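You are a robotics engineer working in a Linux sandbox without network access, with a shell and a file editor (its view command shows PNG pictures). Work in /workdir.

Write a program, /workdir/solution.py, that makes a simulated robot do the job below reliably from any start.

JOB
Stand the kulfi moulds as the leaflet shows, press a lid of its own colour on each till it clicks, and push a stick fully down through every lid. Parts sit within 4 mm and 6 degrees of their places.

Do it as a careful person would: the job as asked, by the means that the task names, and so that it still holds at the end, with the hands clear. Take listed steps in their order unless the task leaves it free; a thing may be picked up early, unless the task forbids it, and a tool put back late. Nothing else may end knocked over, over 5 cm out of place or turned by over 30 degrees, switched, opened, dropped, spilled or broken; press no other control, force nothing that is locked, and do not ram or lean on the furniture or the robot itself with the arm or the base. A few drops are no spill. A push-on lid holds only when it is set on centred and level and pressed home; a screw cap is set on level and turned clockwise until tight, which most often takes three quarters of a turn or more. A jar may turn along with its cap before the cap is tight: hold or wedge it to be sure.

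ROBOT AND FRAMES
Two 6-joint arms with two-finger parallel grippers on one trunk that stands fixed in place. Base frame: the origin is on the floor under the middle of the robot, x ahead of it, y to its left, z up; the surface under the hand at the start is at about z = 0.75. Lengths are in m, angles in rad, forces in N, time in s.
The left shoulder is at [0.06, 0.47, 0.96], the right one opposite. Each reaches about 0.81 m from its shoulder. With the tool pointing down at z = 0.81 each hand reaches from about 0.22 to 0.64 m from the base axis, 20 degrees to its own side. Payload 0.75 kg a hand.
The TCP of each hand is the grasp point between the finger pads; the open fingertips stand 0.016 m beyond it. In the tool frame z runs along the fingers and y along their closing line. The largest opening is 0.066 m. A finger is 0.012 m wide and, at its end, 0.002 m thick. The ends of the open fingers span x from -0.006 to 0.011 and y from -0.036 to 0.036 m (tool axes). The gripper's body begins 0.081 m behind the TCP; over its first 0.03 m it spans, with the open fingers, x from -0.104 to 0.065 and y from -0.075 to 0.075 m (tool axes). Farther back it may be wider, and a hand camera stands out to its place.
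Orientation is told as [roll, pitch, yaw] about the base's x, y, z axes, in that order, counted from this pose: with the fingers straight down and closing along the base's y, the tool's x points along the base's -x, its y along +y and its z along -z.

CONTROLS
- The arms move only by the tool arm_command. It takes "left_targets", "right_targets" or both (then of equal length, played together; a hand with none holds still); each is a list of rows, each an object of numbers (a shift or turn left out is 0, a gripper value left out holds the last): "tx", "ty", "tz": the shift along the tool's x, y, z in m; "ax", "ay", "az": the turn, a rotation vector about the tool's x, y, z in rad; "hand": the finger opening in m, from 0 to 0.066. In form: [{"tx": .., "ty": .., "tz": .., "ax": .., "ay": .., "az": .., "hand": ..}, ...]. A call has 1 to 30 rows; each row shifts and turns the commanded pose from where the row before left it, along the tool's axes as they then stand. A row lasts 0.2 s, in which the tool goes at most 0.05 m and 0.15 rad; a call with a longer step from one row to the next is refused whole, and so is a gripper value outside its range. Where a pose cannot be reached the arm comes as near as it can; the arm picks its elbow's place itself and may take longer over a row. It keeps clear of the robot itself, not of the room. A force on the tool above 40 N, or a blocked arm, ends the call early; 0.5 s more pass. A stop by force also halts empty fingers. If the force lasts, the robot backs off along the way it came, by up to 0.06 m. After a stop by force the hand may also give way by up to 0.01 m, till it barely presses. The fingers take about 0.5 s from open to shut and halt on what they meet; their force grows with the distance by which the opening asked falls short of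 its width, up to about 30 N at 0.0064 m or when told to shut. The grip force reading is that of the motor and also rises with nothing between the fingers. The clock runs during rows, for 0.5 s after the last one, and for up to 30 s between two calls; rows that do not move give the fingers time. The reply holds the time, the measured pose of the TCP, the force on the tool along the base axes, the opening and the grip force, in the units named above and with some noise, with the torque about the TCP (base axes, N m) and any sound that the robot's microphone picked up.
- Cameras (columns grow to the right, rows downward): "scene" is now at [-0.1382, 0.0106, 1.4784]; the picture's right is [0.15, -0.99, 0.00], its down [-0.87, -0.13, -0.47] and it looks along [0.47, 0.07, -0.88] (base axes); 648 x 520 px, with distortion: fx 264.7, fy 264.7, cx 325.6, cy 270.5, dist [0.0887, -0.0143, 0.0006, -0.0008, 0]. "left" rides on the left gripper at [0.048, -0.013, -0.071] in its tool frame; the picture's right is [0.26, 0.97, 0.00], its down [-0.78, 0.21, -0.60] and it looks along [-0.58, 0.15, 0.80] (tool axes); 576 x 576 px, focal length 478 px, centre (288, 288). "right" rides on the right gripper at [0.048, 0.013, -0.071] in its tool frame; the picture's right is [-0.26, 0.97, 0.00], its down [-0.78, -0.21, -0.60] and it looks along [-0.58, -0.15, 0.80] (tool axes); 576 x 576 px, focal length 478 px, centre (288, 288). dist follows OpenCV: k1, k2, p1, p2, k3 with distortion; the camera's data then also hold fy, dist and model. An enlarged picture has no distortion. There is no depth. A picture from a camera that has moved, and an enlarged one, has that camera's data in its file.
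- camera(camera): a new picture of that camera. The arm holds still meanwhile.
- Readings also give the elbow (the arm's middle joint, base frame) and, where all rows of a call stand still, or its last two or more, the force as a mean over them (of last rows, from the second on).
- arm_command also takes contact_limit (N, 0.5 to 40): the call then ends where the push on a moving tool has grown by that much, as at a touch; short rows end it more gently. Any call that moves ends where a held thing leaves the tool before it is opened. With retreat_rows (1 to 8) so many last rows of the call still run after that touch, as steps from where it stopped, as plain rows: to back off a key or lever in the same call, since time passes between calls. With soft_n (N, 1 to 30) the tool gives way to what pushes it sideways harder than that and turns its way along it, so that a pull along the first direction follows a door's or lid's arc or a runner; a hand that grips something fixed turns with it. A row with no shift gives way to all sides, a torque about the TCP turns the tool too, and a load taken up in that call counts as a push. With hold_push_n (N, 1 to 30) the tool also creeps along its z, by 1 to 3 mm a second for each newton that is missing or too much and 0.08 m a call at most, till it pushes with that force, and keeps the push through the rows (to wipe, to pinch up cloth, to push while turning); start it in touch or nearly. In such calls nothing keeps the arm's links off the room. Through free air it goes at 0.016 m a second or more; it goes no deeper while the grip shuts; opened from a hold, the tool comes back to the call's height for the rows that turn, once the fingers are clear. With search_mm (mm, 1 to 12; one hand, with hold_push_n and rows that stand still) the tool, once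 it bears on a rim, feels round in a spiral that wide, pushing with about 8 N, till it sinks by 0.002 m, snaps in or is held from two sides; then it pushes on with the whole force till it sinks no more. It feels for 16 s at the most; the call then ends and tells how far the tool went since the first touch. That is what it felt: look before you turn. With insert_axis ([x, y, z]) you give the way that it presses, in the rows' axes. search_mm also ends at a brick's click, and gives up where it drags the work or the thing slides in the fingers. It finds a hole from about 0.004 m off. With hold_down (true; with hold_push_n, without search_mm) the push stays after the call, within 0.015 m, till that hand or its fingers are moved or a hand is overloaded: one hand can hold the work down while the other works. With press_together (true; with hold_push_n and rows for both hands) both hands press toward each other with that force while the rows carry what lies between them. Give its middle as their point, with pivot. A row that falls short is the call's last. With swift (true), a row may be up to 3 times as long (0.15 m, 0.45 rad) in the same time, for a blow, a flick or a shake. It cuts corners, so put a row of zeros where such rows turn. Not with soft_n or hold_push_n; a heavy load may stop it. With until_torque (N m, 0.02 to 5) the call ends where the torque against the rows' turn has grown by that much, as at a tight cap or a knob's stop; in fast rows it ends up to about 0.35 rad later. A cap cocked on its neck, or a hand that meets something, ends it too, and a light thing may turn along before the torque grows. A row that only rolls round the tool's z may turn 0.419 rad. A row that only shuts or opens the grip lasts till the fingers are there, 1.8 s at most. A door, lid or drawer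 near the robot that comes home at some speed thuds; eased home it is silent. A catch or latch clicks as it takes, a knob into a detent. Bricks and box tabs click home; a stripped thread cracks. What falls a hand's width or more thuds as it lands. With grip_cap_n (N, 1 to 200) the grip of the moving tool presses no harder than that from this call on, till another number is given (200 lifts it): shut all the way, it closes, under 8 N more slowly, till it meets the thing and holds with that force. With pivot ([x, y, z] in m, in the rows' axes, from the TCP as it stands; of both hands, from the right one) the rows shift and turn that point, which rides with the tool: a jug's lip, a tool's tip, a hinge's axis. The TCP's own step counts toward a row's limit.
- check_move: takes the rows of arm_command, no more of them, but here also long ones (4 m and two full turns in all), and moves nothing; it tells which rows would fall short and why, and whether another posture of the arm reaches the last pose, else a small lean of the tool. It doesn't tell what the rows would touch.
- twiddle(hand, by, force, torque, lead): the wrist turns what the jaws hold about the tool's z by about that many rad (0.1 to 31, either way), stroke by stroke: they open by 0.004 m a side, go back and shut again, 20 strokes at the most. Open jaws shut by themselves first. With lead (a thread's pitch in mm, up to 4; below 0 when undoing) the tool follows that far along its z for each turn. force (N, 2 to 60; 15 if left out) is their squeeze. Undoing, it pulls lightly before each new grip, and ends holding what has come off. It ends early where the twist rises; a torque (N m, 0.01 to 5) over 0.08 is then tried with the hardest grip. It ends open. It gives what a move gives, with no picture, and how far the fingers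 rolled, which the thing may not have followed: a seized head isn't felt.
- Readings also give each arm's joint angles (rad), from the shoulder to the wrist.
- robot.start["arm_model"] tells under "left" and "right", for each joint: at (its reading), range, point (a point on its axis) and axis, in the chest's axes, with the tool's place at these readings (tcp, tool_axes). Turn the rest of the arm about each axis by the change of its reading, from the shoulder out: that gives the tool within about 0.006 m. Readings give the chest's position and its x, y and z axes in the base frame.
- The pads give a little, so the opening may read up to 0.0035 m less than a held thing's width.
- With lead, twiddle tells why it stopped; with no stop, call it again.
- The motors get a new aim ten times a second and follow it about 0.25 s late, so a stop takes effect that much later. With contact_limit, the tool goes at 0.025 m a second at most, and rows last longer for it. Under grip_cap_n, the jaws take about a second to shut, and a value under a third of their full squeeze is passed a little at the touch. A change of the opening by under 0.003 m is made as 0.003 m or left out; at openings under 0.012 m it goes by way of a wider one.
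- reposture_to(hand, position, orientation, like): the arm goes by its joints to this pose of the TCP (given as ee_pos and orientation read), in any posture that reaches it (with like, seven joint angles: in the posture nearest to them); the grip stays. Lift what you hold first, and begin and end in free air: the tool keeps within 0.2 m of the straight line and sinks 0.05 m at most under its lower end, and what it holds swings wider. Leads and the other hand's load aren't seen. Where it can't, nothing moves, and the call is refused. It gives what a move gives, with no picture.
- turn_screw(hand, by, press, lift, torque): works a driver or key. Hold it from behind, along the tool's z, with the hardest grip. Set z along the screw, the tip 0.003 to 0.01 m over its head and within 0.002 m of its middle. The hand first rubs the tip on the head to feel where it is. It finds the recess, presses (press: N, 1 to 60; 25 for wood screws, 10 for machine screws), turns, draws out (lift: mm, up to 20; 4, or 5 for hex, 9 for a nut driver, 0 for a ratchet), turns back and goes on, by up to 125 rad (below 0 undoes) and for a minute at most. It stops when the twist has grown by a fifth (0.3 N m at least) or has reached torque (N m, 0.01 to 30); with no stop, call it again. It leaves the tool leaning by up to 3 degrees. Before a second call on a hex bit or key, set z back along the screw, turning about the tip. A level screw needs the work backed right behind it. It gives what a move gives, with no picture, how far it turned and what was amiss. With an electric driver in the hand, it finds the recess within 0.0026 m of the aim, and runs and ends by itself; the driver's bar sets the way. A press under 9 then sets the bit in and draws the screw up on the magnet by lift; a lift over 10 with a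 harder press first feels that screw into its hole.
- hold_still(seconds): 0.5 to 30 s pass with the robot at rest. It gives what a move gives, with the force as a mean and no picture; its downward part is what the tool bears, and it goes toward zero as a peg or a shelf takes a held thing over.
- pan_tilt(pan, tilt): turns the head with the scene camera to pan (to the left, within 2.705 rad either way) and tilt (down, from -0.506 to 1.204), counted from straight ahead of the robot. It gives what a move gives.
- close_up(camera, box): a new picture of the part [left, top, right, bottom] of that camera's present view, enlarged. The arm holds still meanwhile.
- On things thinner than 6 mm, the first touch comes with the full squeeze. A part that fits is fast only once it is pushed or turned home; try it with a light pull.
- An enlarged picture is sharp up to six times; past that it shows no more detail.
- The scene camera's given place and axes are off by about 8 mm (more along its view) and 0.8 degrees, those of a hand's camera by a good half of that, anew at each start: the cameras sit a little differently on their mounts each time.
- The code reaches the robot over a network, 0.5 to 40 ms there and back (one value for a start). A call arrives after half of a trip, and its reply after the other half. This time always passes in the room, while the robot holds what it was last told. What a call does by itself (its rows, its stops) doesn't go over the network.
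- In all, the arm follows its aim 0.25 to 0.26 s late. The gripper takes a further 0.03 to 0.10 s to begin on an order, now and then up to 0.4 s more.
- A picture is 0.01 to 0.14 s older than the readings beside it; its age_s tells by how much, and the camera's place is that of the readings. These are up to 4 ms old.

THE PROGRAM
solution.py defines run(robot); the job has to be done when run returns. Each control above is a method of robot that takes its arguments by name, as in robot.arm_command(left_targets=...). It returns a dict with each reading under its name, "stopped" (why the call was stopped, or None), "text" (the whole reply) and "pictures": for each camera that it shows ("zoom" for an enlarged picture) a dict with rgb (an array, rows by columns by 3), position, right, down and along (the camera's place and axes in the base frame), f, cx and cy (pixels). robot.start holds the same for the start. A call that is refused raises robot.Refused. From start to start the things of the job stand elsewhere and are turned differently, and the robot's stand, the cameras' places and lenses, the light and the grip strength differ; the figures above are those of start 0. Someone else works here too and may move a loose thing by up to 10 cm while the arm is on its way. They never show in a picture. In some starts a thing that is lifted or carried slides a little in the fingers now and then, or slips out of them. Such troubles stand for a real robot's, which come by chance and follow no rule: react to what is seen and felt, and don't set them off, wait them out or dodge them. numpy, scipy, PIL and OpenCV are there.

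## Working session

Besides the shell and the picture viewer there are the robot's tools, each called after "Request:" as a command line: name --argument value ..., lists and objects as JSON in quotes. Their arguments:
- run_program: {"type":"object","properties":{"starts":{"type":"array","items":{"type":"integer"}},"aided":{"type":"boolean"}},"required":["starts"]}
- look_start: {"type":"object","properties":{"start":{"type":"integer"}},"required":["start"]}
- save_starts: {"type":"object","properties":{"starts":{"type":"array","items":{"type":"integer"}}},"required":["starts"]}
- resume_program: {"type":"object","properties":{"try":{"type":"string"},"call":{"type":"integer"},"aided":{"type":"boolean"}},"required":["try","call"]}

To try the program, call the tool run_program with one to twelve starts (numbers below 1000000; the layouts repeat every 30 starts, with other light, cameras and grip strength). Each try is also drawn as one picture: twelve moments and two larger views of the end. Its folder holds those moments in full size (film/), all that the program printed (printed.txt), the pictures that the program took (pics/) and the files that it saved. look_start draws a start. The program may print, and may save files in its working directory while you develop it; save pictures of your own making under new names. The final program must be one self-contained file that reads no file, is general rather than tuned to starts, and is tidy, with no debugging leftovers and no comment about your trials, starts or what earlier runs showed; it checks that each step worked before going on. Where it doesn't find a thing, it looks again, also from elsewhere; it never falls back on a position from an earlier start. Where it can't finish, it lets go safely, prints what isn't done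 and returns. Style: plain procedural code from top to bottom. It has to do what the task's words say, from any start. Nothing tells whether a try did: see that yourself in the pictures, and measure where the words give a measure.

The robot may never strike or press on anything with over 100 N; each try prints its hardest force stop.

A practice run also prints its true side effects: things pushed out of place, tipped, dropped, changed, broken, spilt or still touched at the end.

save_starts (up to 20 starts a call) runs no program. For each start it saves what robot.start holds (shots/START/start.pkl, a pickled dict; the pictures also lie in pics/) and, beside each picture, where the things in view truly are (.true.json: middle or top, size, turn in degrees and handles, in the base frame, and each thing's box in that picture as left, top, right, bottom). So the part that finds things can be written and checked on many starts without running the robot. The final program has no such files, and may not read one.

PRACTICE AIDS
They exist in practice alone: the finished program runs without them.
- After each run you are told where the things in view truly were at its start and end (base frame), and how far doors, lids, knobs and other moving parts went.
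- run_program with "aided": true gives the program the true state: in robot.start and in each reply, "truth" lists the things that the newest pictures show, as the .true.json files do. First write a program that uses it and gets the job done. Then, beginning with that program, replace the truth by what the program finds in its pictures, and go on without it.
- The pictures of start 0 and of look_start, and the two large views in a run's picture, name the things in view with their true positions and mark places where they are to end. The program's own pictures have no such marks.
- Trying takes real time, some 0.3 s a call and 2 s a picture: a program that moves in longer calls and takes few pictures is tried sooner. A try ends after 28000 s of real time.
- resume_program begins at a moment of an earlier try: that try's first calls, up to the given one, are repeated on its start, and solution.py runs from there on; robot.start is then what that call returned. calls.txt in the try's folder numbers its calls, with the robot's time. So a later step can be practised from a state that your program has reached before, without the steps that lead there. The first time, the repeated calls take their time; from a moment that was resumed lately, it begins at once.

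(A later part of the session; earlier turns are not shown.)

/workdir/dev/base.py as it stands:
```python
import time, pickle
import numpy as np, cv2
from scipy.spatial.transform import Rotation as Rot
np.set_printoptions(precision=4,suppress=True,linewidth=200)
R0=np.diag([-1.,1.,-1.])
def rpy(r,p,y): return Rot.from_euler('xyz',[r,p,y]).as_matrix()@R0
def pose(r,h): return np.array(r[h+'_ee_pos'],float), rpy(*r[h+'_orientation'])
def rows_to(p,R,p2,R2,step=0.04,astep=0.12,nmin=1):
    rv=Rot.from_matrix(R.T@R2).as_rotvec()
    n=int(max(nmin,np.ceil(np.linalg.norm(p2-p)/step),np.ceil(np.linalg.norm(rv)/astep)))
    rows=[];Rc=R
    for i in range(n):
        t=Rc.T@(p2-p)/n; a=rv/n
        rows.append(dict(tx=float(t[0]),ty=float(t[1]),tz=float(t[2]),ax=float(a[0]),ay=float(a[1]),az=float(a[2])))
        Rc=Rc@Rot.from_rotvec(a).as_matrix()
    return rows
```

```bash
cd /workdir; ls runs; for d in $(ls runs | tail -3 | head -2); do cat runs/$d/printed.txt; done
```

```text
002_start1
004_start8
005_start8
006_start0
007_start12
007_start3
007_start4
goto              3.4 |   -4.0   -0.2    0.6 a    0    7   -2 F  -9.3   4.9  -2.2 |    0.1    2.9   -3.1 a    3    7    2 F  10.8   7.4   2.7 
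zero              4.1 |   -3.7   -0.4    0.5 a   -2    5   -2 F  -9.5   4.1  -2.4 |   -0.1    2.9   -3.2 a    3    9    2 F  10.4   6.9   2.2 
zero5             5.7 |   -3.5   -0.4    0.5 a   -2    5   -2 F  -8.2   5.0  -2.7 |   -0.2    2.8   -3.3 a    3    9    2 F   9.7   7.5   2.4 
zero              6.4 |   -3.3   -0.5    0.6 a   -2    5   -2 F  -7.7   4.5  -1.9 |   -0.2    2.7   -3.3 a    3    9    2 F   9.6   6.8   1.7 
tx 0.02           7.2 |    3.1    0.4   -4.3 a    3   12   -4 F   9.9  -6.4   1.1 |    2.9   -1.3   -2.5 a    5    7    4 F  10.6   5.2   1.8 
tx -0.02          7.9 |   -4.1   -0.8    0.7 a   -3    3   -2 F  -8.5   6.0  -2.2 |   -3.8    0.4    0.0 a    7    4    3 F -10.1  -5.2  -4.1 
tx 0.02           8.6 |    3.1    0.6   -4.9 a    4   12   -3 F  10.4  -6.6   1.9 |    3.9   -1.4   -2.5 a    5    9    4 F  10.7   5.5   1.8 
tx -0.02          9.4 |   -3.1   -0.9    0.7 a   -4    3   -1 F  -8.9   5.4  -3.3 |   -3.9    0.2    0.9 a    7    3    3 F -10.2  -4.1  -4.9 
zero             10.1 |   -2.6   -0.8    1.0 a   -4    3   -1 F  -9.8   5.7  -3.2 |   -3.4    0.3    0.9 a    7    3    3 F -10.6  -5.6  -4.2 
tx 0.02 slow     12.7 |    2.7    1.0   -5.3 a    3   14   -1 F  11.4  -5.6   2.2 |    2.5   -1.2   -2.9 a    5    9    2 F  11.6   5.8   2.5 
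tx -0.02 slow    15.2 |   -2.4   -1.5    1.3 a   -3    3   -4 F  -9.5   6.6  -3.5 |   -4.9    1.4   -0.2 a    7    4    4 F -10.8  -5.2  -4.7 
tx 0.002         15.9 |   -0.1   -1.7    1.3 a   -3    3   -4 F   0.6   0.7   1.1 |   -2.3    1.3   -0.3 a    7    4    5 F  -1.2   0.3   0.1 
tx 0.002         16.7 |    1.1   -1.4   -0.2 a   -3    5   -4 F   5.8  -3.9   2.4 |   -0.0    1.4   -0.4 a    9    2    5 F   5.1   3.0   2.8 
tx 0.002         17.4 |    2.1   -0.5   -1.9 a    0    9   -4 F   7.9  -5.7   2.5 |    1.1    0.7   -2.0 a    7    5    5 F   9.9   6.0   2.5 
tx 0.002         18.1 |    3.1    0.2   -4.5 a    4   12   -4 F   9.5  -6.6   1.3 |    1.5   -0.0   -3.8 a    3    9    6 F  11.6   7.2   2.0 
tx -0.002        18.9 |    1.0    0.2   -4.4 a    4   12   -4 F   4.2  -3.2  -0.8 |   -0.5   -0.1   -3.8 a    3    9    6 F   3.8   3.2  -0.9 
tx -0.002        19.6 |   -1.0    0.2   -4.3 a    4   12   -4 F  -1.0  -0.9  -2.2 |   -2.8   -0.2   -3.6 a    3   11    4 F  -3.6  -1.8  -4.7 
tx -0.002        20.4 |   -2.8    0.1   -4.0 a    2   12   -4 F  -6.0   1.6  -4.1 |   -4.1    0.1   -2.2 a    3    9    4 F  -7.9  -3.5  -4.6 
tx -0.002        21.1 |   -3.1   -0.9   -0.9 a   -2    5   -3 F  -8.9   5.2  -3.2 |   -5.1    0.4   -0.4 a    7    5    5 F  -9.2  -4.5  -3.8 
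ty 0.02          21.9 |   -0.2   -1.7   -5.4 a    3   14   -0 F  10.4  -8.1   1.8 |   -3.1   -2.7   -0.2 a    7    3    5 F  -9.1  -7.8  -4.5 
ty -0.02         22.6 |   -2.1    2.4    0.6 a   -4    5   -5 F  -8.7   6.4  -3.2 |    0.5    2.5   -3.0 a    3    9    2 F  11.9   7.2   1.9 
ty 0.02          23.3 |    0.0   -2.6   -5.0 a    4   14   -0 F  10.2  -7.1   1.8 |   -2.3   -2.8    0.6 a    7    3    5 F  -9.7  -7.0  -4.2 
ty -0.02         24.1 |   -2.1    2.4    0.4 a   -3    5   -5 F  -8.5   6.5  -3.3 |    1.2    3.2   -3.0 a    4    9   -0 F  11.2   7.7   2.5 
zero             24.8 |   -2.0    2.2    0.6 a   -3    5   -4 F  -9.0   7.5  -3.7 |    1.0    3.0   -3.0 a    4    9    2 F  11.4   8.0   2.4 
ty 0.02 slow     27.4 |    0.2   -2.9   -5.7 a    4   14   -3 F  10.4  -8.7   1.0 |   -1.8   -4.3    0.0 a    7    3    2 F  -9.8  -7.5  -3.8 
ty -0.02 slow    29.9 |   -0.3    2.6    1.1 a   -3    5   -2 F  -9.3   7.4  -3.5 |   -0.7    4.5   -4.3 a    5    9    5 F  11.3   7.9   1.9 
ty 0.002         30.6 |   -0.2    0.5    1.1 a   -3    5   -2 F  -2.7   3.0  -0.9 |   -0.7    2.3   -4.1 a    5    9    5 F   5.8   3.5   0.0 
ty 0.002         31.4 |   -0.3   -1.6    1.0 a   -3    5   -2 F   2.9  -1.9   2.4 |   -0.8    0.2   -4.0 a    5    9    5 F   0.3  -1.0  -3.3 
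ty 0.002         32.1 |   -0.2   -3.6    1.0 a   -3    5   -2 F   4.8  -3.8   2.8 |   -1.0   -1.9   -3.9 a    4   11    5 F  -4.0  -3.1  -3.8 
ty 0.002         32.9 |   -1.1   -4.3   -1.5 a    0    9   -4 F   6.5  -5.9   2.0 |   -1.1   -3.6   -2.9 a    3    9    2 F  -5.2  -6.0  -6.6 
ty -0.002        33.6 |   -1.0   -2.3   -1.5 a    0    9   -4 F   3.1  -3.2   0.4 |   -1.2   -1.6   -2.8 a    3   11    2 F  -4.0  -3.6  -4.4 
ty -0.002        34.4 |   -1.0   -0.3   -1.5 a    0    9   -4 F   0.7   0.2   0.2 |   -1.0    0.5   -2.7 a    5    9    2 F   1.6   1.6   0.2 
ty -0.002        35.1 |   -0.4    1.2    0.1 a   -3    7   -3 F  -7.6   5.3  -3.3 |   -0.7    2.7   -2.7 a    5    7    2 F   9.4   7.0   2.3 
ty -0.002        35.8 |    0.1    2.8    0.7 a   -4    5   -2 F  -8.1   6.8  -3.5 |   -0.8    4.2   -3.2 a    5    9    5 F  10.4   7.9   2.4 
tz 0.02          36.6 |    2.2    1.0    5.3 a   -9   -3   -2 F   1.4   0.5   3.5 |   -1.0    2.7    0.6 a   10    0    5 F   5.8   4.3   2.9 
tz -0.02         37.3 |    0.7    2.0   -3.4 a    0   11   -2 F  -4.6   3.8  -3.4 |   -3.9    0.9  -10.2 a   -3   21    5 F  -1.2   0.3  -5.2 
tz 0.02          38.0 |    1.7    1.1    4.2 a   -9   -2   -1 F   2.0  -0.4   2.8 |   -0.2    2.8    2.5 a   13   -4    4 F   4.9   4.2   3.5 
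tz -0.02         38.8 |   -0.4    2.5   -5.5 a    3   16   -2 F  -3.1   2.2  -4.3 |   -3.8    0.6   -9.3 a   -4   21    4 F  -0.2   1.0  -5.9 
zero             39.5 |   -0.5    2.5   -5.2 a    3   16   -2 F  -3.0   2.9  -3.8 |   -3.7    0.6   -8.9 a   -4   21    4 F  -1.2   0.2  -6.0 
tz 0.02 slow     42.1 |    1.5    0.8    3.8 a   -9   -2   -2 F   2.5  -0.2   3.9 |   -0.1    2.6    2.1 a   13   -3    3 F   5.3   3.6   3.2 
tz -0.02 slow    44.6 |   -0.8    2.0   -4.7 a    4   16   -2 F  -3.3   3.5  -4.6 |   -3.3    0.3   -8.3 a   -2   21    3 F  -2.0   0.2  -5.2 
tz 0.002         45.4 |   -0.7    1.9   -2.5 a    4   16   -2 F  -3.3   1.4  -2.0 |   -3.0    0.5   -6.1 a   -2   19    3 F   0.5   1.6  -3.3 
tz 0.002         46.1 |    1.2    0.9   -0.6 a   -4    7   -1 F   4.9  -2.7   1.9 |   -2.2    1.2   -3.8 a    2   14    3 F   1.9   1.8  -1.8 
tz 0.002         46.8 |    1.4    0.5    0.1 a   -3    4   -2 F   4.9  -3.2   3.4 |   -0.7    2.2   -1.6 a    7    7    4 F   6.9   5.8   1.8 
tz 0.002         47.6 |    1.6    0.3    1.7 a   -5    2   -2 F   3.5  -2.6   2.9 |   -0.5    2.2   -1.1 a    7    4    4 F   7.2   6.3   2.7 
tz -0.002        48.3 |    1.6    0.2   -0.4 a   -5    2   -2 F   1.4   0.3   0.5 |   -0.9    1.9   -3.2 a    7    5    4 F   4.3   3.5  -0.5 
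tz -0.002        49.0 |    0.7    0.9   -2.1 a   -2    7   -2 F  -2.4   2.5  -2.2 |   -2.4    1.1   -5.0 a    2   14    3 F   0.4   0.0  -2.9 
tz -0.002        49.8 |   -0.3    1.5   -3.7 a    2   14   -2 F  -4.2   3.6  -3.5 |   -3.2    0.6   -6.5 a   -2   17    4 F  -2.7  -1.4  -5.5 
tz -0.002        50.5 |   -0.6    1.7   -4.8 a    3   14   -2 F  -3.4   2.8  -4.2 |   -3.2    0.2   -7.6 a   -2   19    4 F  -3.1  -2.2  -5.3 
89.479896068573
goto              3.4 |   -4.2    0.2    0.2 a   -0    8    2 F -10.4   6.1  -3.0 |    0.6    1.7   -5.6 a   -0    9    2 F  10.5   6.8   1.6 
zero              4.1 |   -3.9    0.1    0.0 a   -0    7    2 F  -8.7   4.1  -2.9 |    0.5    1.7   -5.6 a   -0   10    2 F  10.3   7.4   1.0 
zero5             5.6 |   -3.8   -0.0   -0.1 a   -2    7    2 F  -7.7   5.2  -3.0 |    0.4    1.6   -5.5 a   -0   10    2 F   9.4   6.7   1.6 
zero              6.3 |   -3.7   -0.0    0.0 a   -2    7    2 F  -7.6   4.6  -2.7 |    0.3    1.5   -5.5 a   -0   10    2 F   9.5   6.2   1.1 
tx 0.02           7.0 |    3.7    0.4   -4.1 a    4   12    2 F  10.0  -6.6   2.3 |    2.7   -0.7   -5.1 a   -0    9    7 F  10.4   4.9   2.0 
tx -0.02          7.7 |   -4.0    0.7    0.2 a   -2    5    4 F  -9.6   6.4  -3.2 |   -3.6   -0.5   -0.4 a    3    3    2 F  -9.0  -5.2  -3.3 
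tx 0.02           8.5 |    2.0    2.5   -3.5 a    3   12    2 F  10.0  -6.2   1.4 |    1.4   -0.6   -4.0 a   -0   10    7 F   9.7   5.5   1.7 
tx -0.02          9.2 |   -4.4    0.8   -0.8 a   -2    5    3 F  -9.2   5.8  -3.2 |   -4.0   -1.9   -0.6 a    5    4    2 F  -8.9  -5.1  -3.5 
zero              9.9 |   -3.4    0.3    0.0 a   -2    5    3 F -10.5   5.3  -3.5 |   -3.5   -1.6   -0.8 a    5    4    2 F  -9.8  -4.6  -3.4 
tx 0.02 slow     12.4 |    2.7    0.2   -4.5 a    4   12    3 F   9.9  -6.6   2.0 |    1.8   -0.6   -4.3 a   -0   11    5 F  10.3   5.8   3.0 
tx -0.02 slow    14.9 |   -3.8   -1.6   -0.4 a   -2    5    2 F -10.5   6.3  -3.4 |   -3.0    1.0    0.1 a    5    4    3 F -10.6  -4.8  -3.1 
tx 0.002         15.6 |   -1.8   -1.6   -0.4 a   -2    5    2 F  -4.0   2.2  -1.4 |   -0.8    0.8    0.1 a    5    4    3 F  -2.0  -0.4   0.2 
tx 0.002         16.3 |    0.5   -1.8   -0.7 a   -2    3    2 F   5.2  -4.0   3.3 |    1.3    0.9    0.1 a    5    2    3 F   6.0   3.3   3.1 
tx 0.002         17.1 |    1.6   -1.2   -2.3 a   -0    9    2 F   8.7  -5.3   2.8 |    1.9    0.3   -2.1 a    4    6    3 F   8.2   4.4   3.1 
tx 0.002         17.8 |    2.6   -0.5   -4.3 a    4   12    2 F  10.6  -6.9   2.9 |    2.2   -0.5   -4.5 a   -0   11    3 F  10.1   5.2   1.9 
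tx -0.002        18.5 |    0.5   -0.5   -4.3 a    4   12    2 F   5.2  -3.4   0.3 |    0.1   -0.2   -4.5 a   -0   11    5 F   4.0   1.7  -0.8 
tx -0.002        19.2 |   -1.6   -0.4   -4.2 a    4   12    2 F  -5.0   3.1  -3.7 |   -1.9   -0.2   -4.4 a   -0   11    5 F  -4.7  -2.5  -4.2 
tx -0.002        19.9 |   -3.0   -1.0   -2.5 a    2    9    2 F  -7.5   4.6  -4.0 |   -2.6    0.3   -2.2 a    2    7    5 F  -8.0  -5.0  -4.0 
tx -0.002        20.6 |   -3.6   -1.4   -1.1 a   -2    5    2 F -10.2   5.6  -2.8 |   -2.9    0.6    0.7 a    5    4    4 F  -9.7  -5.4  -4.0 
ty 0.02          21.3 |    0.1   -3.7   -5.9 a    3   14    5 F  10.1  -6.9   2.0 |   -1.9   -1.5    0.6 a    3    3    8 F  -9.6  -6.0  -3.9 
ty -0.02         22.1 |   -2.2    2.1   -1.3 a   -1    6    2 F  -9.9   5.9  -3.5 |    2.3    2.9   -4.2 a    0   12    0 F  10.5   6.8   1.0 
ty 0.02          22.8 |    0.5   -2.4   -5.0 a    4   14    5 F  10.7  -7.8   2.2 |   -0.3   -1.5    1.0 a    3    4    9 F  -9.0  -7.4  -2.9 
ty -0.02         23.5 |   -2.0    2.9   -1.0 a   -2    5    2 F  -9.0   6.2  -3.7 |    1.7    2.0   -4.4 a    0   12    0 F  10.5   5.7   1.6 
zero             24.2 |   -1.8    2.6   -0.8 a   -2    5    2 F  -8.5   6.7  -3.2 |    1.4    1.8   -4.5 a   -0   12    2 F   7.3   4.7   0.1 
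ty 0.02 slow     26.7 |   -0.4   -3.7   -5.2 a    4   14    2 F   9.2  -7.3   0.8 |   -0.8   -2.5    0.9 a    3    3    5 F  -9.8  -7.4  -3.5 
ty -0.02 slow    29.2 |   -1.1    3.1    0.3 a   -2    5    3 F  -8.3   7.7  -3.9 |    0.3    2.7   -4.3 a   -0   12    3 F  10.6   7.2   2.1 
ty 0.002         29.9 |   -1.0    1.0    0.4 a   -2    5    3 F  -5.5   5.0  -1.4 |    0.2    0.6   -4.3 a   -0   12    3 F   7.6   5.9  -1.2 
ty 0.002         30.6 |   -1.0   -1.1    0.4 a   -2    5    3 F  -1.1   0.0   0.4 |    0.1   -1.4   -4.2 a   -0   12    3 F   0.0  -1.2  -3.1 
ty 0.002         31.4 |   -0.8   -3.2    0.4 a   -3    3    3 F   3.4  -3.9   2.4 |   -0.1   -3.0   -4.1 a   -0   12    5 F  -0.1  -1.0  -1.8 
ty 0.002         32.1 |   -0.7   -4.4   -1.3 a   -2    5    2 F   6.0  -4.9   2.3 |   -0.8   -2.8   -2.8 a   -0   10    5 F  -4.9  -3.7  -4.9 
ty -0.002        32.8 |   -0.7   -2.4   -1.4 a   -2    5    2 F  -0.3   0.5  -0.5 |   -0.8   -0.8   -2.7 a   -0   10    5 F  -0.3  -0.3  -2.5 
ty -0.002        33.5 |   -0.8   -0.3   -1.4 a   -2    5    2 F  -4.6   4.3  -2.4 |   -0.4    1.4   -2.7 a    2    9    5 F   5.7   3.7   0.7 
ty -0.002        34.2 |   -0.8    1.7   -1.1 a   -2    5    3 F  -8.2   7.3  -3.7 |    0.1    2.2   -2.8 a    2    9    3 F   9.1   6.2   3.3 
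ty -0.002        35.0 |   -0.8    2.1   -0.5 a   -2    5    3 F -10.3   6.4  -3.8 |    0.0    2.5   -4.3 a   -0   11    3 F  10.7   7.1   1.9 
tz 0.02          35.7 |    1.6    0.7    5.5 a   -9   -4    4 F   1.4   0.0   3.6 |    0.1    2.1    2.0 a    5    1    3 F   5.9   3.5   2.9 
tz -0.02         36.4 |   -1.3    2.4   -5.7 a    6   16    3 F  -3.5   3.4  -4.0 |   -1.5    0.4   -7.0 a   -6   19    4 F  -1.7   1.3  -4.7 
tz 0.02          37.1 |    1.2    0.7    4.4 a   -7   -3    4 F   1.7  -1.0   3.8 |    0.1    1.2    1.9 a    5    2    3 F   5.9   3.8   2.3 
tz -0.02         37.8 |   -1.3    2.2   -6.4 a    5   14    4 F  -4.3   3.1  -4.5 |   -1.8   -0.0   -8.4 a   -5   19    3 F  -0.5   0.1  -4.7 
zero             38.5 |   -1.2    2.4   -5.7 a    5   14    4 F  -5.1   2.2  -4.9 |   -1.7   -0.0   -7.9 a   -5   19    3 F  -0.7   0.2  -4.9 
tz 0.02 slow     41.0 |    1.6    0.4    4.6 a   -9   -5    4 F   2.0  -0.1   3.6 |    0.3    1.2    1.6 a    7    2    3 F   6.1   2.7   2.7 
tz -0.02 slow    43.5 |   -1.7    2.2   -6.3 a    5   16    3 F  -4.0   3.5  -3.5 |   -1.8   -0.0   -7.4 a   -5   19    3 F  -1.4  -0.5  -5.3 
tz 0.002         44.3 |   -1.1    1.8   -3.8 a    3   14    3 F  -5.1   3.2  -4.8 |   -1.4    0.3   -5.0 a   -4   17    3 F   1.9   1.0  -2.9 
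tz 0.002         45.0 |   -0.1    1.0   -1.4 a   -0    9    4 F  -0.8   1.3  -0.1 |    0.3    1.2   -2.9 a    2    9    3 F   8.1   5.7   1.9 
tz 0.002         45.7 |    0.8    0.5    0.3 a   -2    5    4 F   2.3  -0.5   1.0 |    0.4    1.1   -1.7 a    2    9    3 F   8.0   6.4   1.9 
tz 0.002         46.4 |    1.5   -0.2    2.2 a   -6   -0    4 F   1.8   0.6   2.4 |    0.3    1.0   -2.0 a    2    7    3 F   8.2   6.2   1.3 
tz -0.002        47.1 |    1.4   -0.2    0.1 a   -6   -0    4 F   0.9   0.4   1.4 |   -0.2    0.7   -4.1 a    2   10    3 F   3.8   2.7  -1.2 
tz -0.002        47.8 |    0.5    0.7   -1.8 a   -1    5    3 F  -1.4   3.4  -0.2 |   -1.4    0.1   -6.0 a   -2   14    3 F   0.1   1.5  -3.6 
tz -0.002        48.5 |   -0.7    1.0   -3.8 a    2   11    3 F  -2.9   3.6  -2.7 |   -1.8   -0.1   -6.9 a   -3   18    3 F  -2.3  -1.1  -5.1 
tz -0.002        49.3 |   -1.0    1.4   -4.7 a    4   14    4 F  -5.1   4.0  -3.2 |   -1.5   -0.0   -7.4 a   -3   18    3 F  -2.4  -0.1  -5.1 
87.6663031578064
```

```bash
cd /workdir; cat dev/base.py > solution.py; cat >> solution.py <<'E'
def proj(c,P):
    d=np.asarray(P)-c['position']; z=d@c['along']; x=d@c['right']/z; y=d@c['down']/z
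    if 'dist' in c:
        k1,k2,p1,p2,k3=c['dist']; r2=x*x+y*y; s=1+k1*r2+k2*r2*r2
        x,y=x*s+2*p1*x*y+p2*(r2+2*x*x),y*s+p1*(r2+2*y*y)+2*p2*x*y
    return np.array([c['cx']+c['f']*x,c['cy']+c['f']*y])
def run(robot):
    H=['left','right']
    cmd={h:pose(robot.start,h) for h in H}
    tg={'left':np.array([0.33,0.62,1.08]),'right':np.array([0.33,-0.66,1.08])}
    r=robot.arm_command(**{h+'_targets':rows_to(*cmd[h],tg[h],R0,nmin=20) for h in H})
    m=np.mean([t['centre'] for t in robot.start['truth'] if 'stick' in t['name']],0)
    ys=[t['centre'][1] for t in robot.start['truth'] if 'stick' in t['name']]
    off=np.array([m[0]-0.33,min(ys)+0.285,0])
    c=np.array([0.48,0.05,0.8])+off
    r=robot.pan_tilt(pan=float(np.arctan2(c[1],c[0]+0.15)),tilt=float(np.arctan2(1.5-c[2],c[0]+0.12)))
    print(list(r['pictures']))
    cam=robot.camera(camera='scene')['pictures']['scene']
    for P in [(0.46,0,0.8),(0.45,-0.2,0.8),(0.435,0.35,0.82),(0.70,0.03,0.85)]:
        u=proj(cam,np.array(P)+off)
        w=cam['f']*0.24
        robot.close_up(camera='scene',box=[int(u[0]-w),int(u[1]-w*0.8),int(u[0]+w),int(u[1]+w*0.8)])
E
```

```text
(no output)
```

Request:
run_program --starts '[0,5,28]' --aided true

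```text
start 0: the program ran to its end; ended at 6 s after 7 calls; force stops 0; side effects: none; picture: runs/008_start0/film.png
truly, at the start (base frame, m): green kulfi mould middle [0.475, 0.35, 0.809], turned -90.0 degrees; bamboo stick middle [0.33, -0.085, 0.832], turned -90.0 degrees; green kulfi mould middle [0.395, 0.275, 0.809], turned -90.0 degrees; bamboo stick middle [0.33, -0.125, 0.832], turned -90.0 degrees; yellow kulfi mould middle [0.395, 0.425, 0.809], turned -90.0 degrees; bamboo stick middle [0.33, -0.165, 0.832], turned -90.0 degrees; yellow kulfi mould middle [0.475, 0.275, 0.809], turned -90.0 degrees; bamboo stick middle [0.33, -0.205, 0.832], turned -90.0 degrees; pink kulfi mould middle [0.475, 0.425, 0.809], turned -90.0 degrees; bamboo stick middle [0.33, -0.245, 0.832], turned -90.0 degrees; pink kulfi mould middle [0.395, 0.35, 0.809], turned -90.0 degrees; bamboo stick middle [0.33, -0.285, 0.832], turned -90.0 degrees; green kulfi lid middle [0.495, -0.19, 0.769], turned 0.0 degrees; green kulfi lid middle [0.495, -0.272, 0.769], turned 0.0 degrees; yellow kulfi lid middle [0.573, -0.272, 0.769], turned 0.0 degrees; yellow kulfi lid middle [0.417, -0.272, 0.769], turned -90.0 degrees
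truly, at the end (base frame, m): green kulfi mould middle [0.475, 0.35, 0.809], turned -90.0 degrees; bamboo stick middle [0.33, -0.085, 0.832], turned -90.0 degrees; green kulfi mould middle [0.395, 0.275, 0.809], turned -90.0 degrees; bamboo stick middle [0.33, -0.125, 0.832], turned -90.0 degrees; yellow kulfi mould middle [0.395, 0.425, 0.809], turned -90.0 degrees; bamboo stick middle [0.33, -0.165, 0.832], turned -90.0 degrees; yellow kulfi mould middle [0.475, 0.275, 0.809], turned -90.0 degrees; bamboo stick middle [0.33, -0.205, 0.832], turned -90.0 degrees; pink kulfi mould middle [0.475, 0.425, 0.809], turned -90.0 degrees; bamboo stick middle [0.33, -0.245, 0.832], turned -90.0 degrees; pink kulfi mould middle [0.395, 0.35, 0.809], turned -90.0 degrees; bamboo stick middle [0.33, -0.285, 0.832], turned -90.0 degrees; green kulfi lid middle [0.495, -0.19, 0.769], turned 0.0 degrees; green kulfi lid middle [0.495, -0.272, 0.769], turned 0.0 degrees; yellow kulfi lid middle [0.573, -0.272, 0.769], turned 0.0 degrees; yellow kulfi lid middle [0.417, -0.272, 0.769], turned -90.0 degrees
[]

start 5: the program ran to its end; ended at 6 s after 7 calls; force stops 0; side effects: none; picture: runs/008_start5/film.png
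truly, at the start (base frame, m): green kulfi mould middle [0.575, 0.15, 0.809], turned -90.0 degrees; bamboo stick middle [0.43, -0.285, 0.832], turned -90.0 degrees; green kulfi mould middle [0.495, 0.075, 0.809], turned -90.0 degrees; bamboo stick middle [0.43, -0.325, 0.832], turned -90.0 degrees; yellow kulfi mould middle [0.495, 0.225, 0.809], turned -90.0 degrees; bamboo stick middle [0.43, -0.365, 0.832], turned -90.0 degrees; yellow kulfi mould middle [0.575, 0.075, 0.809], turned -90.0 degrees; bamboo stick middle [0.43, -0.405, 0.832], turned -90.0 degrees; pink kulfi mould middle [0.575, 0.225, 0.809], turned -90.0 degrees; bamboo stick middle [0.43, -0.445, 0.832], turned -90.0 degrees; pink kulfi mould middle [0.495, 0.15, 0.809], turned -90.0 degrees; bamboo stick middle [0.43, -0.485, 0.832], turned -90.0 degrees; green kulfi lid middle [0.595, -0.39, 0.769], turned 0.0 degrees; green kulfi lid middle [0.595, -0.472, 0.769], turned 0.0 degrees; yellow kulfi lid middle [0.673, -0.472, 0.769], turned 0.0 degrees; yellow kulfi lid middle [0.517, -0.472, 0.769], turned -90.0 degrees
truly, at the end (base frame, m): green kulfi mould middle [0.575, 0.15, 0.809], turned -90.0 degrees; bamboo stick middle [0.43, -0.285, 0.832], turned -90.0 degrees; green kulfi mould middle [0.495, 0.075, 0.809], turned -90.0 degrees; bamboo stick middle [0.43, -0.325, 0.832], turned -90.0 degrees; yellow kulfi mould middle [0.495, 0.225, 0.809], turned -90.0 degrees; bamboo stick middle [0.43, -0.365, 0.832], turned -90.0 degrees; yellow kulfi mould middle [0.575, 0.075, 0.809], turned -90.0 degrees; bamboo stick middle [0.43, -0.405, 0.832], turned -90.0 degrees; pink kulfi mould middle [0.575, 0.225, 0.809], turned -90.0 degrees; bamboo stick middle [0.43, -0.445, 0.832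], turned -90.0 degrees; pink kulfi mould middle [0.495, 0.15, 0.809], turned -90.0 degrees; bamboo stick middle [0.43, -0.485, 0.832], turned -90.0 degrees; green kulfi lid middle [0.595, -0.39, 0.769], turned 0.0 degrees; green kulfi lid middle [0.595, -0.472, 0.769], turned 0.0 degrees; yellow kulfi lid middle [0.673, -0.472, 0.769], turned 0.0 degrees; yellow kulfi lid middle [0.517, -0.472, 0.769], turned -90.0 degrees
[]

start 28: the program ran to its end; ended at 6 s after 7 calls; force stops 0; side effects: none; picture: runs/008_start28/film.png
truly, at the start (base frame, m): green kulfi mould middle [0.625, 0.3, 0.809], turned -90.0 degrees; bamboo stick middle [0.48, -0.135, 0.832], turned -90.0 degrees; green kulfi mould middle [0.545, 0.225, 0.809], turned -90.0 degrees; bamboo stick middle [0.48, -0.175, 0.832], turned -90.0 degrees; yellow kulfi mould middle [0.545, 0.375, 0.809], turned -90.0 degrees; bamboo stick middle [0.48, -0.215, 0.832], turned -90.0 degrees; yellow kulfi mould middle [0.625, 0.225, 0.809], turned -90.0 degrees; bamboo stick middle [0.48, -0.255, 0.832], turned -90.0 degrees; pink kulfi mould middle [0.625, 0.375, 0.809], turned -90.0 degrees; bamboo stick middle [0.48, -0.295, 0.832], turned -90.0 degrees; pink kulfi mould middle [0.545, 0.3, 0.809], turned -90.0 degrees; bamboo stick middle [0.48, -0.335, 0.832], turned -90.0 degrees; green kulfi lid middle [0.645, -0.24, 0.769], turned 0.0 degrees; green kulfi lid middle [0.645, -0.322, 0.769], turned 0.0 degrees; yellow kulfi lid middle [0.723, -0.322, 0.769], turned 0.0 degrees; yellow kulfi lid middle [0.567, -0.322, 0.769], turned -90.0 degrees
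truly, at the end (base frame, m): green kulfi mould middle [0.625, 0.3, 0.809], turned -90.0 degrees; bamboo stick middle [0.48, -0.135, 0.832], turned -90.0 degrees; green kulfi mould middle [0.545, 0.225, 0.809], turned -90.0 degrees; bamboo stick middle [0.48, -0.175, 0.832], turned -90.0 degrees; yellow kulfi mould middle [0.545, 0.375, 0.809], turned -90.0 degrees; bamboo stick middle [0.48, -0.215, 0.832], turned -90.0 degrees; yellow kulfi mould middle [0.625, 0.225, 0.809], turned -90.0 degrees; bamboo stick middle [0.48, -0.255, 0.832], turned -90.0 degrees; pink kulfi mould middle [0.625, 0.375, 0.809], turned -90.0 degrees; bamboo stick middle [0.48, -0.295, 0.832], turned -90.0 degrees; pink kulfi mould middle [0.545, 0.3, 0.809], turned -90.0 degrees; bamboo stick middle [0.48, -0.335, 0.832], turned -90.0 degrees; green kulfi lid middle [0.645, -0.24, 0.769], turned 0.0 degrees; green kulfi lid middle [0.645, -0.322, 0.769], turned 0.0 degrees; yellow kulfi lid middle [0.723, -0.322, 0.769], turned 0.0 degrees; yellow kulfi lid middle [0.567, -0.322, 0.769], turned -90.0 degrees
[]
```

```bash
cd /workdir; cat > dev/mont.py <<'E'
import sys,cv2,numpy as np
out=sys.argv[1]; cols=int(sys.argv[2]); sc=float(sys.argv[3])
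ims=[cv2.imread(f) for f in sys.argv[4:]]
ims=[cv2.resize(i,None,fx=sc,fy=sc,interpolation=cv2.INTER_AREA if sc<1 else cv2.INTER_CUBIC) for i in ims]
h=max(i.shape[0] for i in ims); w=max(i.shape[1] for i in ims)
rows=(len(ims)+cols-1)//cols
M=np.zeros((rows*h,cols*w,3),np.uint8)
for k,i in enumerate(ims):
    M[k//cols*h:k//cols*h+i.shape[0],k%cols*w:k%cols*w+i.shape[1]]=i
    cv2.putText(M,sys.argv[4+k].split('/')[-1][:-4],(k%cols*w+3,k//cols*h+14),0,0.45,(0,255,255),1)
cv2.imwrite(out,M)
E
python3 dev/mont.py /tmp/m.png 2 1 runs/008_start0/pics/00[2-5]_zoom.png; ls runs/008_start0/pics
```

```text
000_left.json
000_left.png
000_right.json
000_right.png
000_scene.json
000_scene.png
004_scene.json
004_scene.png
005_zoom.json
005_zoom.png
006_zoom.json
006_zoom.png
007_zoom.json
007_zoom.png
008_zoom.json
008_zoom.png
```

View /tmp/m.png

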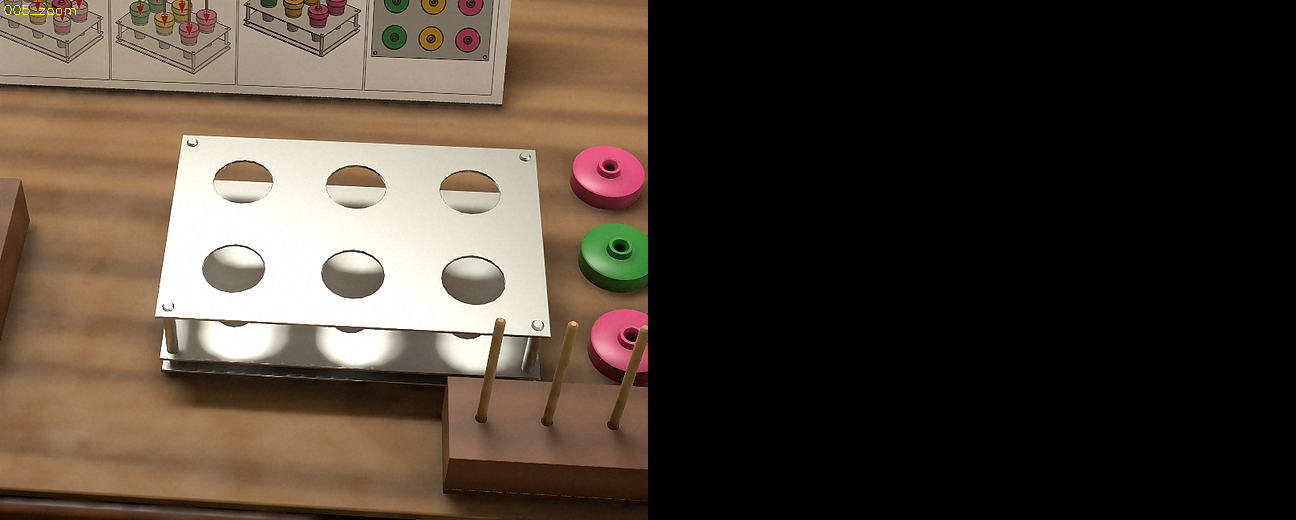

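```bash
cd /workdir; python3 dev/mont.py /tmp/m.png 2 1 runs/008_start0/pics/00[67]_zoom.png runs/008_start28/pics/005_zoom.png runs/008_start5/pics/005_zoom.png; cat runs/008_start0/pics/005_zoom.json
```

```text
{"position": [-0.123, 0.0066, 1.4949], "right": [0.0778, -0.997, 0.0], "down": [-0.7578, -0.0591, -0.6498], "along": [0.6479, 0.0506, -0.7601], "f": 1353.6, "cx": 248.6, "cy": 247.1, "age_s": 0.104}
```

View /tmp/m.png

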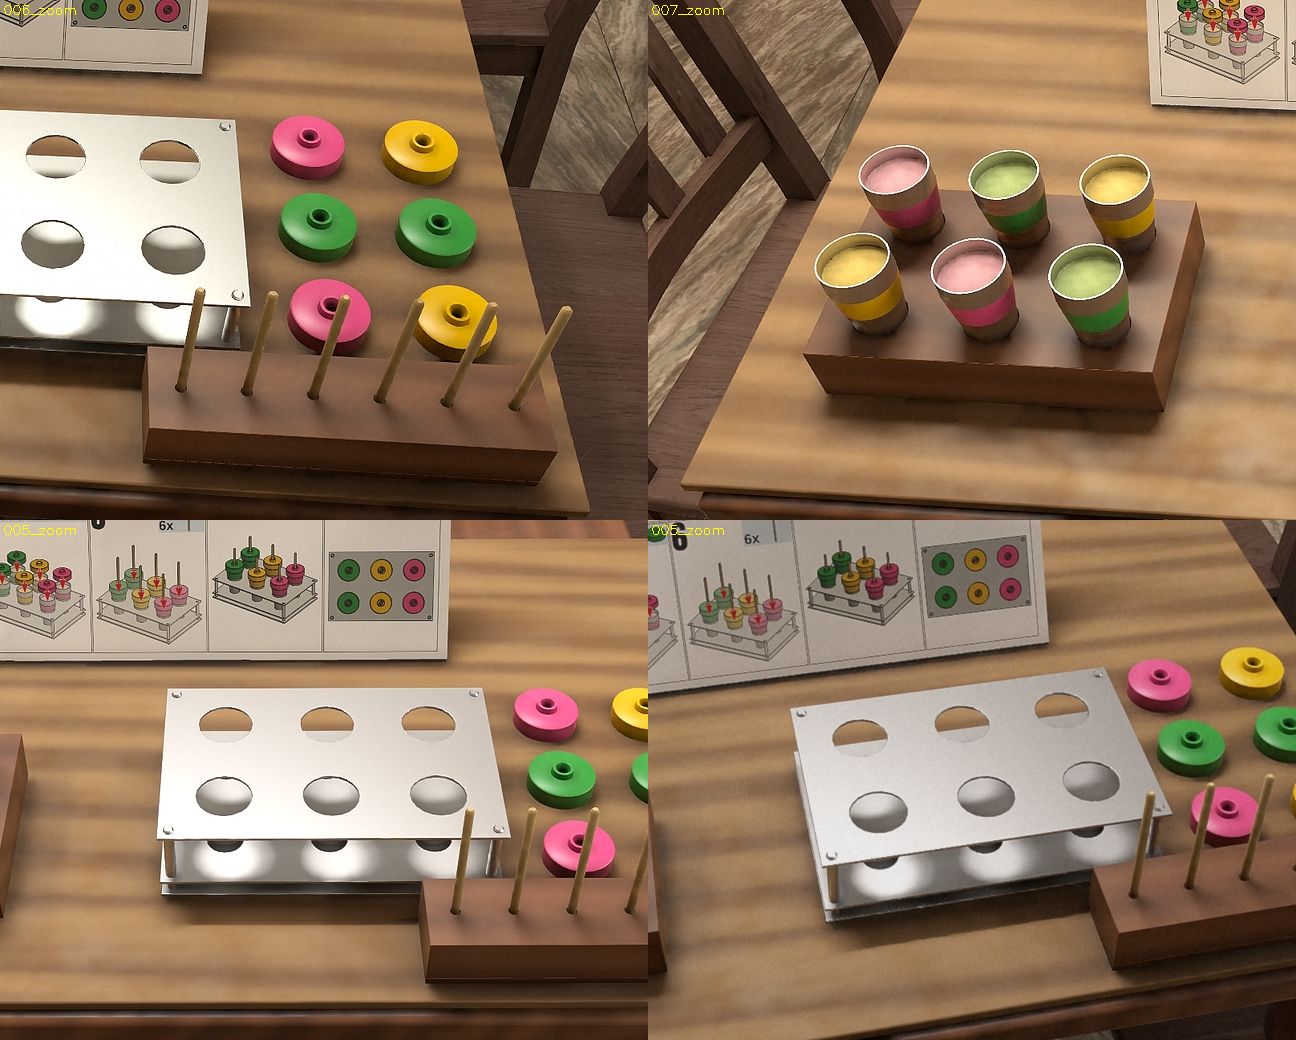

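```bash
cd /workdir; cat > dev/geo0.py <<'E'
import json,numpy as np
from scipy.optimize import least_squares
from scipy.spatial.transform import Rotation as Rot
np.set_printoptions(precision=4,suppress=True)
def cam(n): 
    c=json.load(open(f'runs/008_start0/pics/{n}_zoom.json')); return c
def proj(c,x,P):
    R=Rot.from_rotvec(x[3:6]).as_matrix()@np.array([c['right'],c['down'],c['along']]).T
    d=(np.array(P)-np.array(c['position'])-x[:3])@R
    return d[...,:2]/d[...,2:]*c['f']+[c['cx'],c['cy']]
def ray(c,x,u,z):
    R=Rot.from_rotvec(x[3:6]).as_matrix()@np.array([c['right'],c['down'],c['along']]).T
    d=R@np.array([(u[0]-c['cx'])/c['f'],(u[1]-c['cy'])/c['f'],1]); o=np.array(c['position'])+x[:3]
    return o+d*(z-o[2])/d[2]
c5,c6,c7=cam('005'),cam('006'),cam('007')
obs=[(c6,(0.33,-0.085-0.04*i,0.898),u) for i,u in enumerate([(201,290),(273,293),(345,297),(418,301),(492,304),(568,308)])]
obs+=[(c6,P+(0.779,),u) for P,u in [((.573,-.19),(310,135)),((.573,-.272),(422,140)),((.495,-.19),(320,215)),((.495,-.272),(438,219)),((.417,-.19),(331,307)),((.417,-.272),(458,312))]]
obs+=[(c7,P+(0.859,),(u[0]-648,u[1])) for P,u in [((.475,.425),(895,171)),((.475,.35),(1004,175)),((.475,.275),(1115,180)),((.395,.425),(854,262)),((.395,.35),(968,267)),((.395,.275),(1086,271))]]
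s=least_squares(lambda x:np.concatenate([proj(c,x,P)-u for c,P,u in obs]),np.zeros(6)); x=s.x
print(x,np.abs(s.fun).max())
b=ray(c5,x,(163,373),0.759); print('base corner',b)
for z in [0.80,0.81,0.815,0.82,0.83]:
    print(z,ray(c5,x,(156,317),z))
z=0.818
for u in [(243,181),(356,186),(470,191),(233,268),(352,273),(473,279),(183,135),(535,151),(156,317),(551,336),(202,268),(265,268)]: print(u,ray(c5,x,u,z))
print('stick holes');
for z in [0.79,0.8,0.81]: print(z,ray(c6,x,(181,388),z))
print('stick block',[ray(c6,x,u,0.759) for u in [(143,462),(541,484)]],[ray(c6,x,u,0.8) for u in [(143,427),(557,453),(146,347)]])
print('mould block',[ray(c7,x,(u[0]-648,u[1]),0.759) for u in [(828,393),(1163,409)]],[ray(c7,x,(u[0]-648,u[1]),0.8) for u in [(803,353),(1154,372),(1197,202)]])
print('leaflet',ray(c5,x,(502,103),0.759),ray(c7,x,(1151-648,104),0.759))
print('board',ray(c7,x,(680-648,485),0.759),ray(c6,x,(588,510),0.759),ray(c6,x,(460,30),0.759))
E
python3 dev/geo0.py
```

```text
[-0.0203  0.0031  0.0067  0.0184 -0.0034 -0.0019] 2.9305224712018116
base corner [0.3802 0.1207 0.759 ]
0.8 [0.3957 0.1245 0.8   ]
0.81 [0.388  0.1228 0.81  ]
0.815 [0.3842 0.122  0.815 ]
0.82 [0.3803 0.1212 0.82  ]
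0.83 [0.3726 0.1196 0.83  ]
(243, 181) [0.5048 0.0754 0.818 ]
(356, 186) [ 0.5046 -0.0032  0.818 ]
(470, 191) [ 0.5045 -0.0816  0.818 ]
(233, 268) [0.4256 0.0757 0.818 ]
(352, 273) [ 0.4261 -0.0025  0.818 ]
(473, 279) [ 0.4258 -0.0812  0.818 ]
(183, 135) [0.5478 0.1221 0.818 ]
(535, 151) [ 0.5461 -0.1285  0.818 ]
(156, 317) [0.3819 0.1215 0.818 ]
(551, 336) [ 0.3822 -0.1285  0.818 ]
(202, 268) [0.4243 0.0961 0.818 ]
(265, 268) [0.4269 0.0547 0.818 ]
stick holes
0.79 [ 0.3365 -0.0864  0.79  ]
0.8 [ 0.3297 -0.085   0.8   ]
0.81 [ 0.323  -0.0837  0.81  ]
stick block [array([ 0.3005, -0.065 ,  0.759 ]), array([ 0.301 , -0.3078,  0.759 ])] [array([ 0.3002, -0.0613,  0.8   ]), array([ 0.298 , -0.3039,  0.8   ]), array([ 0.3592, -0.0642,  0.8   ])]
mould block [array([0.3621, 0.465 , 0.759 ]), array([0.3635, 0.2367, 0.759 ])] [array([0.3644, 0.4679, 0.8   ]), array([0.3635, 0.2357, 0.8   ]), array([0.5138, 0.236 , 0.8   ])]
leaflet [ 0.658  -0.1177  0.759 ] [0.658  0.3066 0.759 ]
board [0.2855 0.5341 0.759 ] [ 0.2848 -0.3323  0.759 ] [ 0.7206 -0.329   0.759 ]
```

```bash
cd /workdir; python3 dev/mont.py /tmp/m.png 6 0.4 $(for s in $(seq 0 23); do echo shots/$s/pics/000_left.png; done); python3 -c "import torch" ; python3 -c "import numba"; python3 -c "import mujoco"; python3 -c "import matplotlib; print('mpl')"; pip list 2>/dev/null | head -30
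```

```text
Traceback (most recent call last):
  File "<string>", line 1, in <module>
    import torch
ModuleNotFoundError: No module named 'torch'
Traceback (most recent call last):
  File "<string>", line 1, in <module>
    import numba
ModuleNotFoundError: No module named 'numba'
Traceback (most recent call last):
  File "<string>", line 1, in <module>
    import matplotlib; print('mpl')
    ^^^^^^^^^^^^^^^^^
ModuleNotFoundError: No module named 'matplotlib'
```

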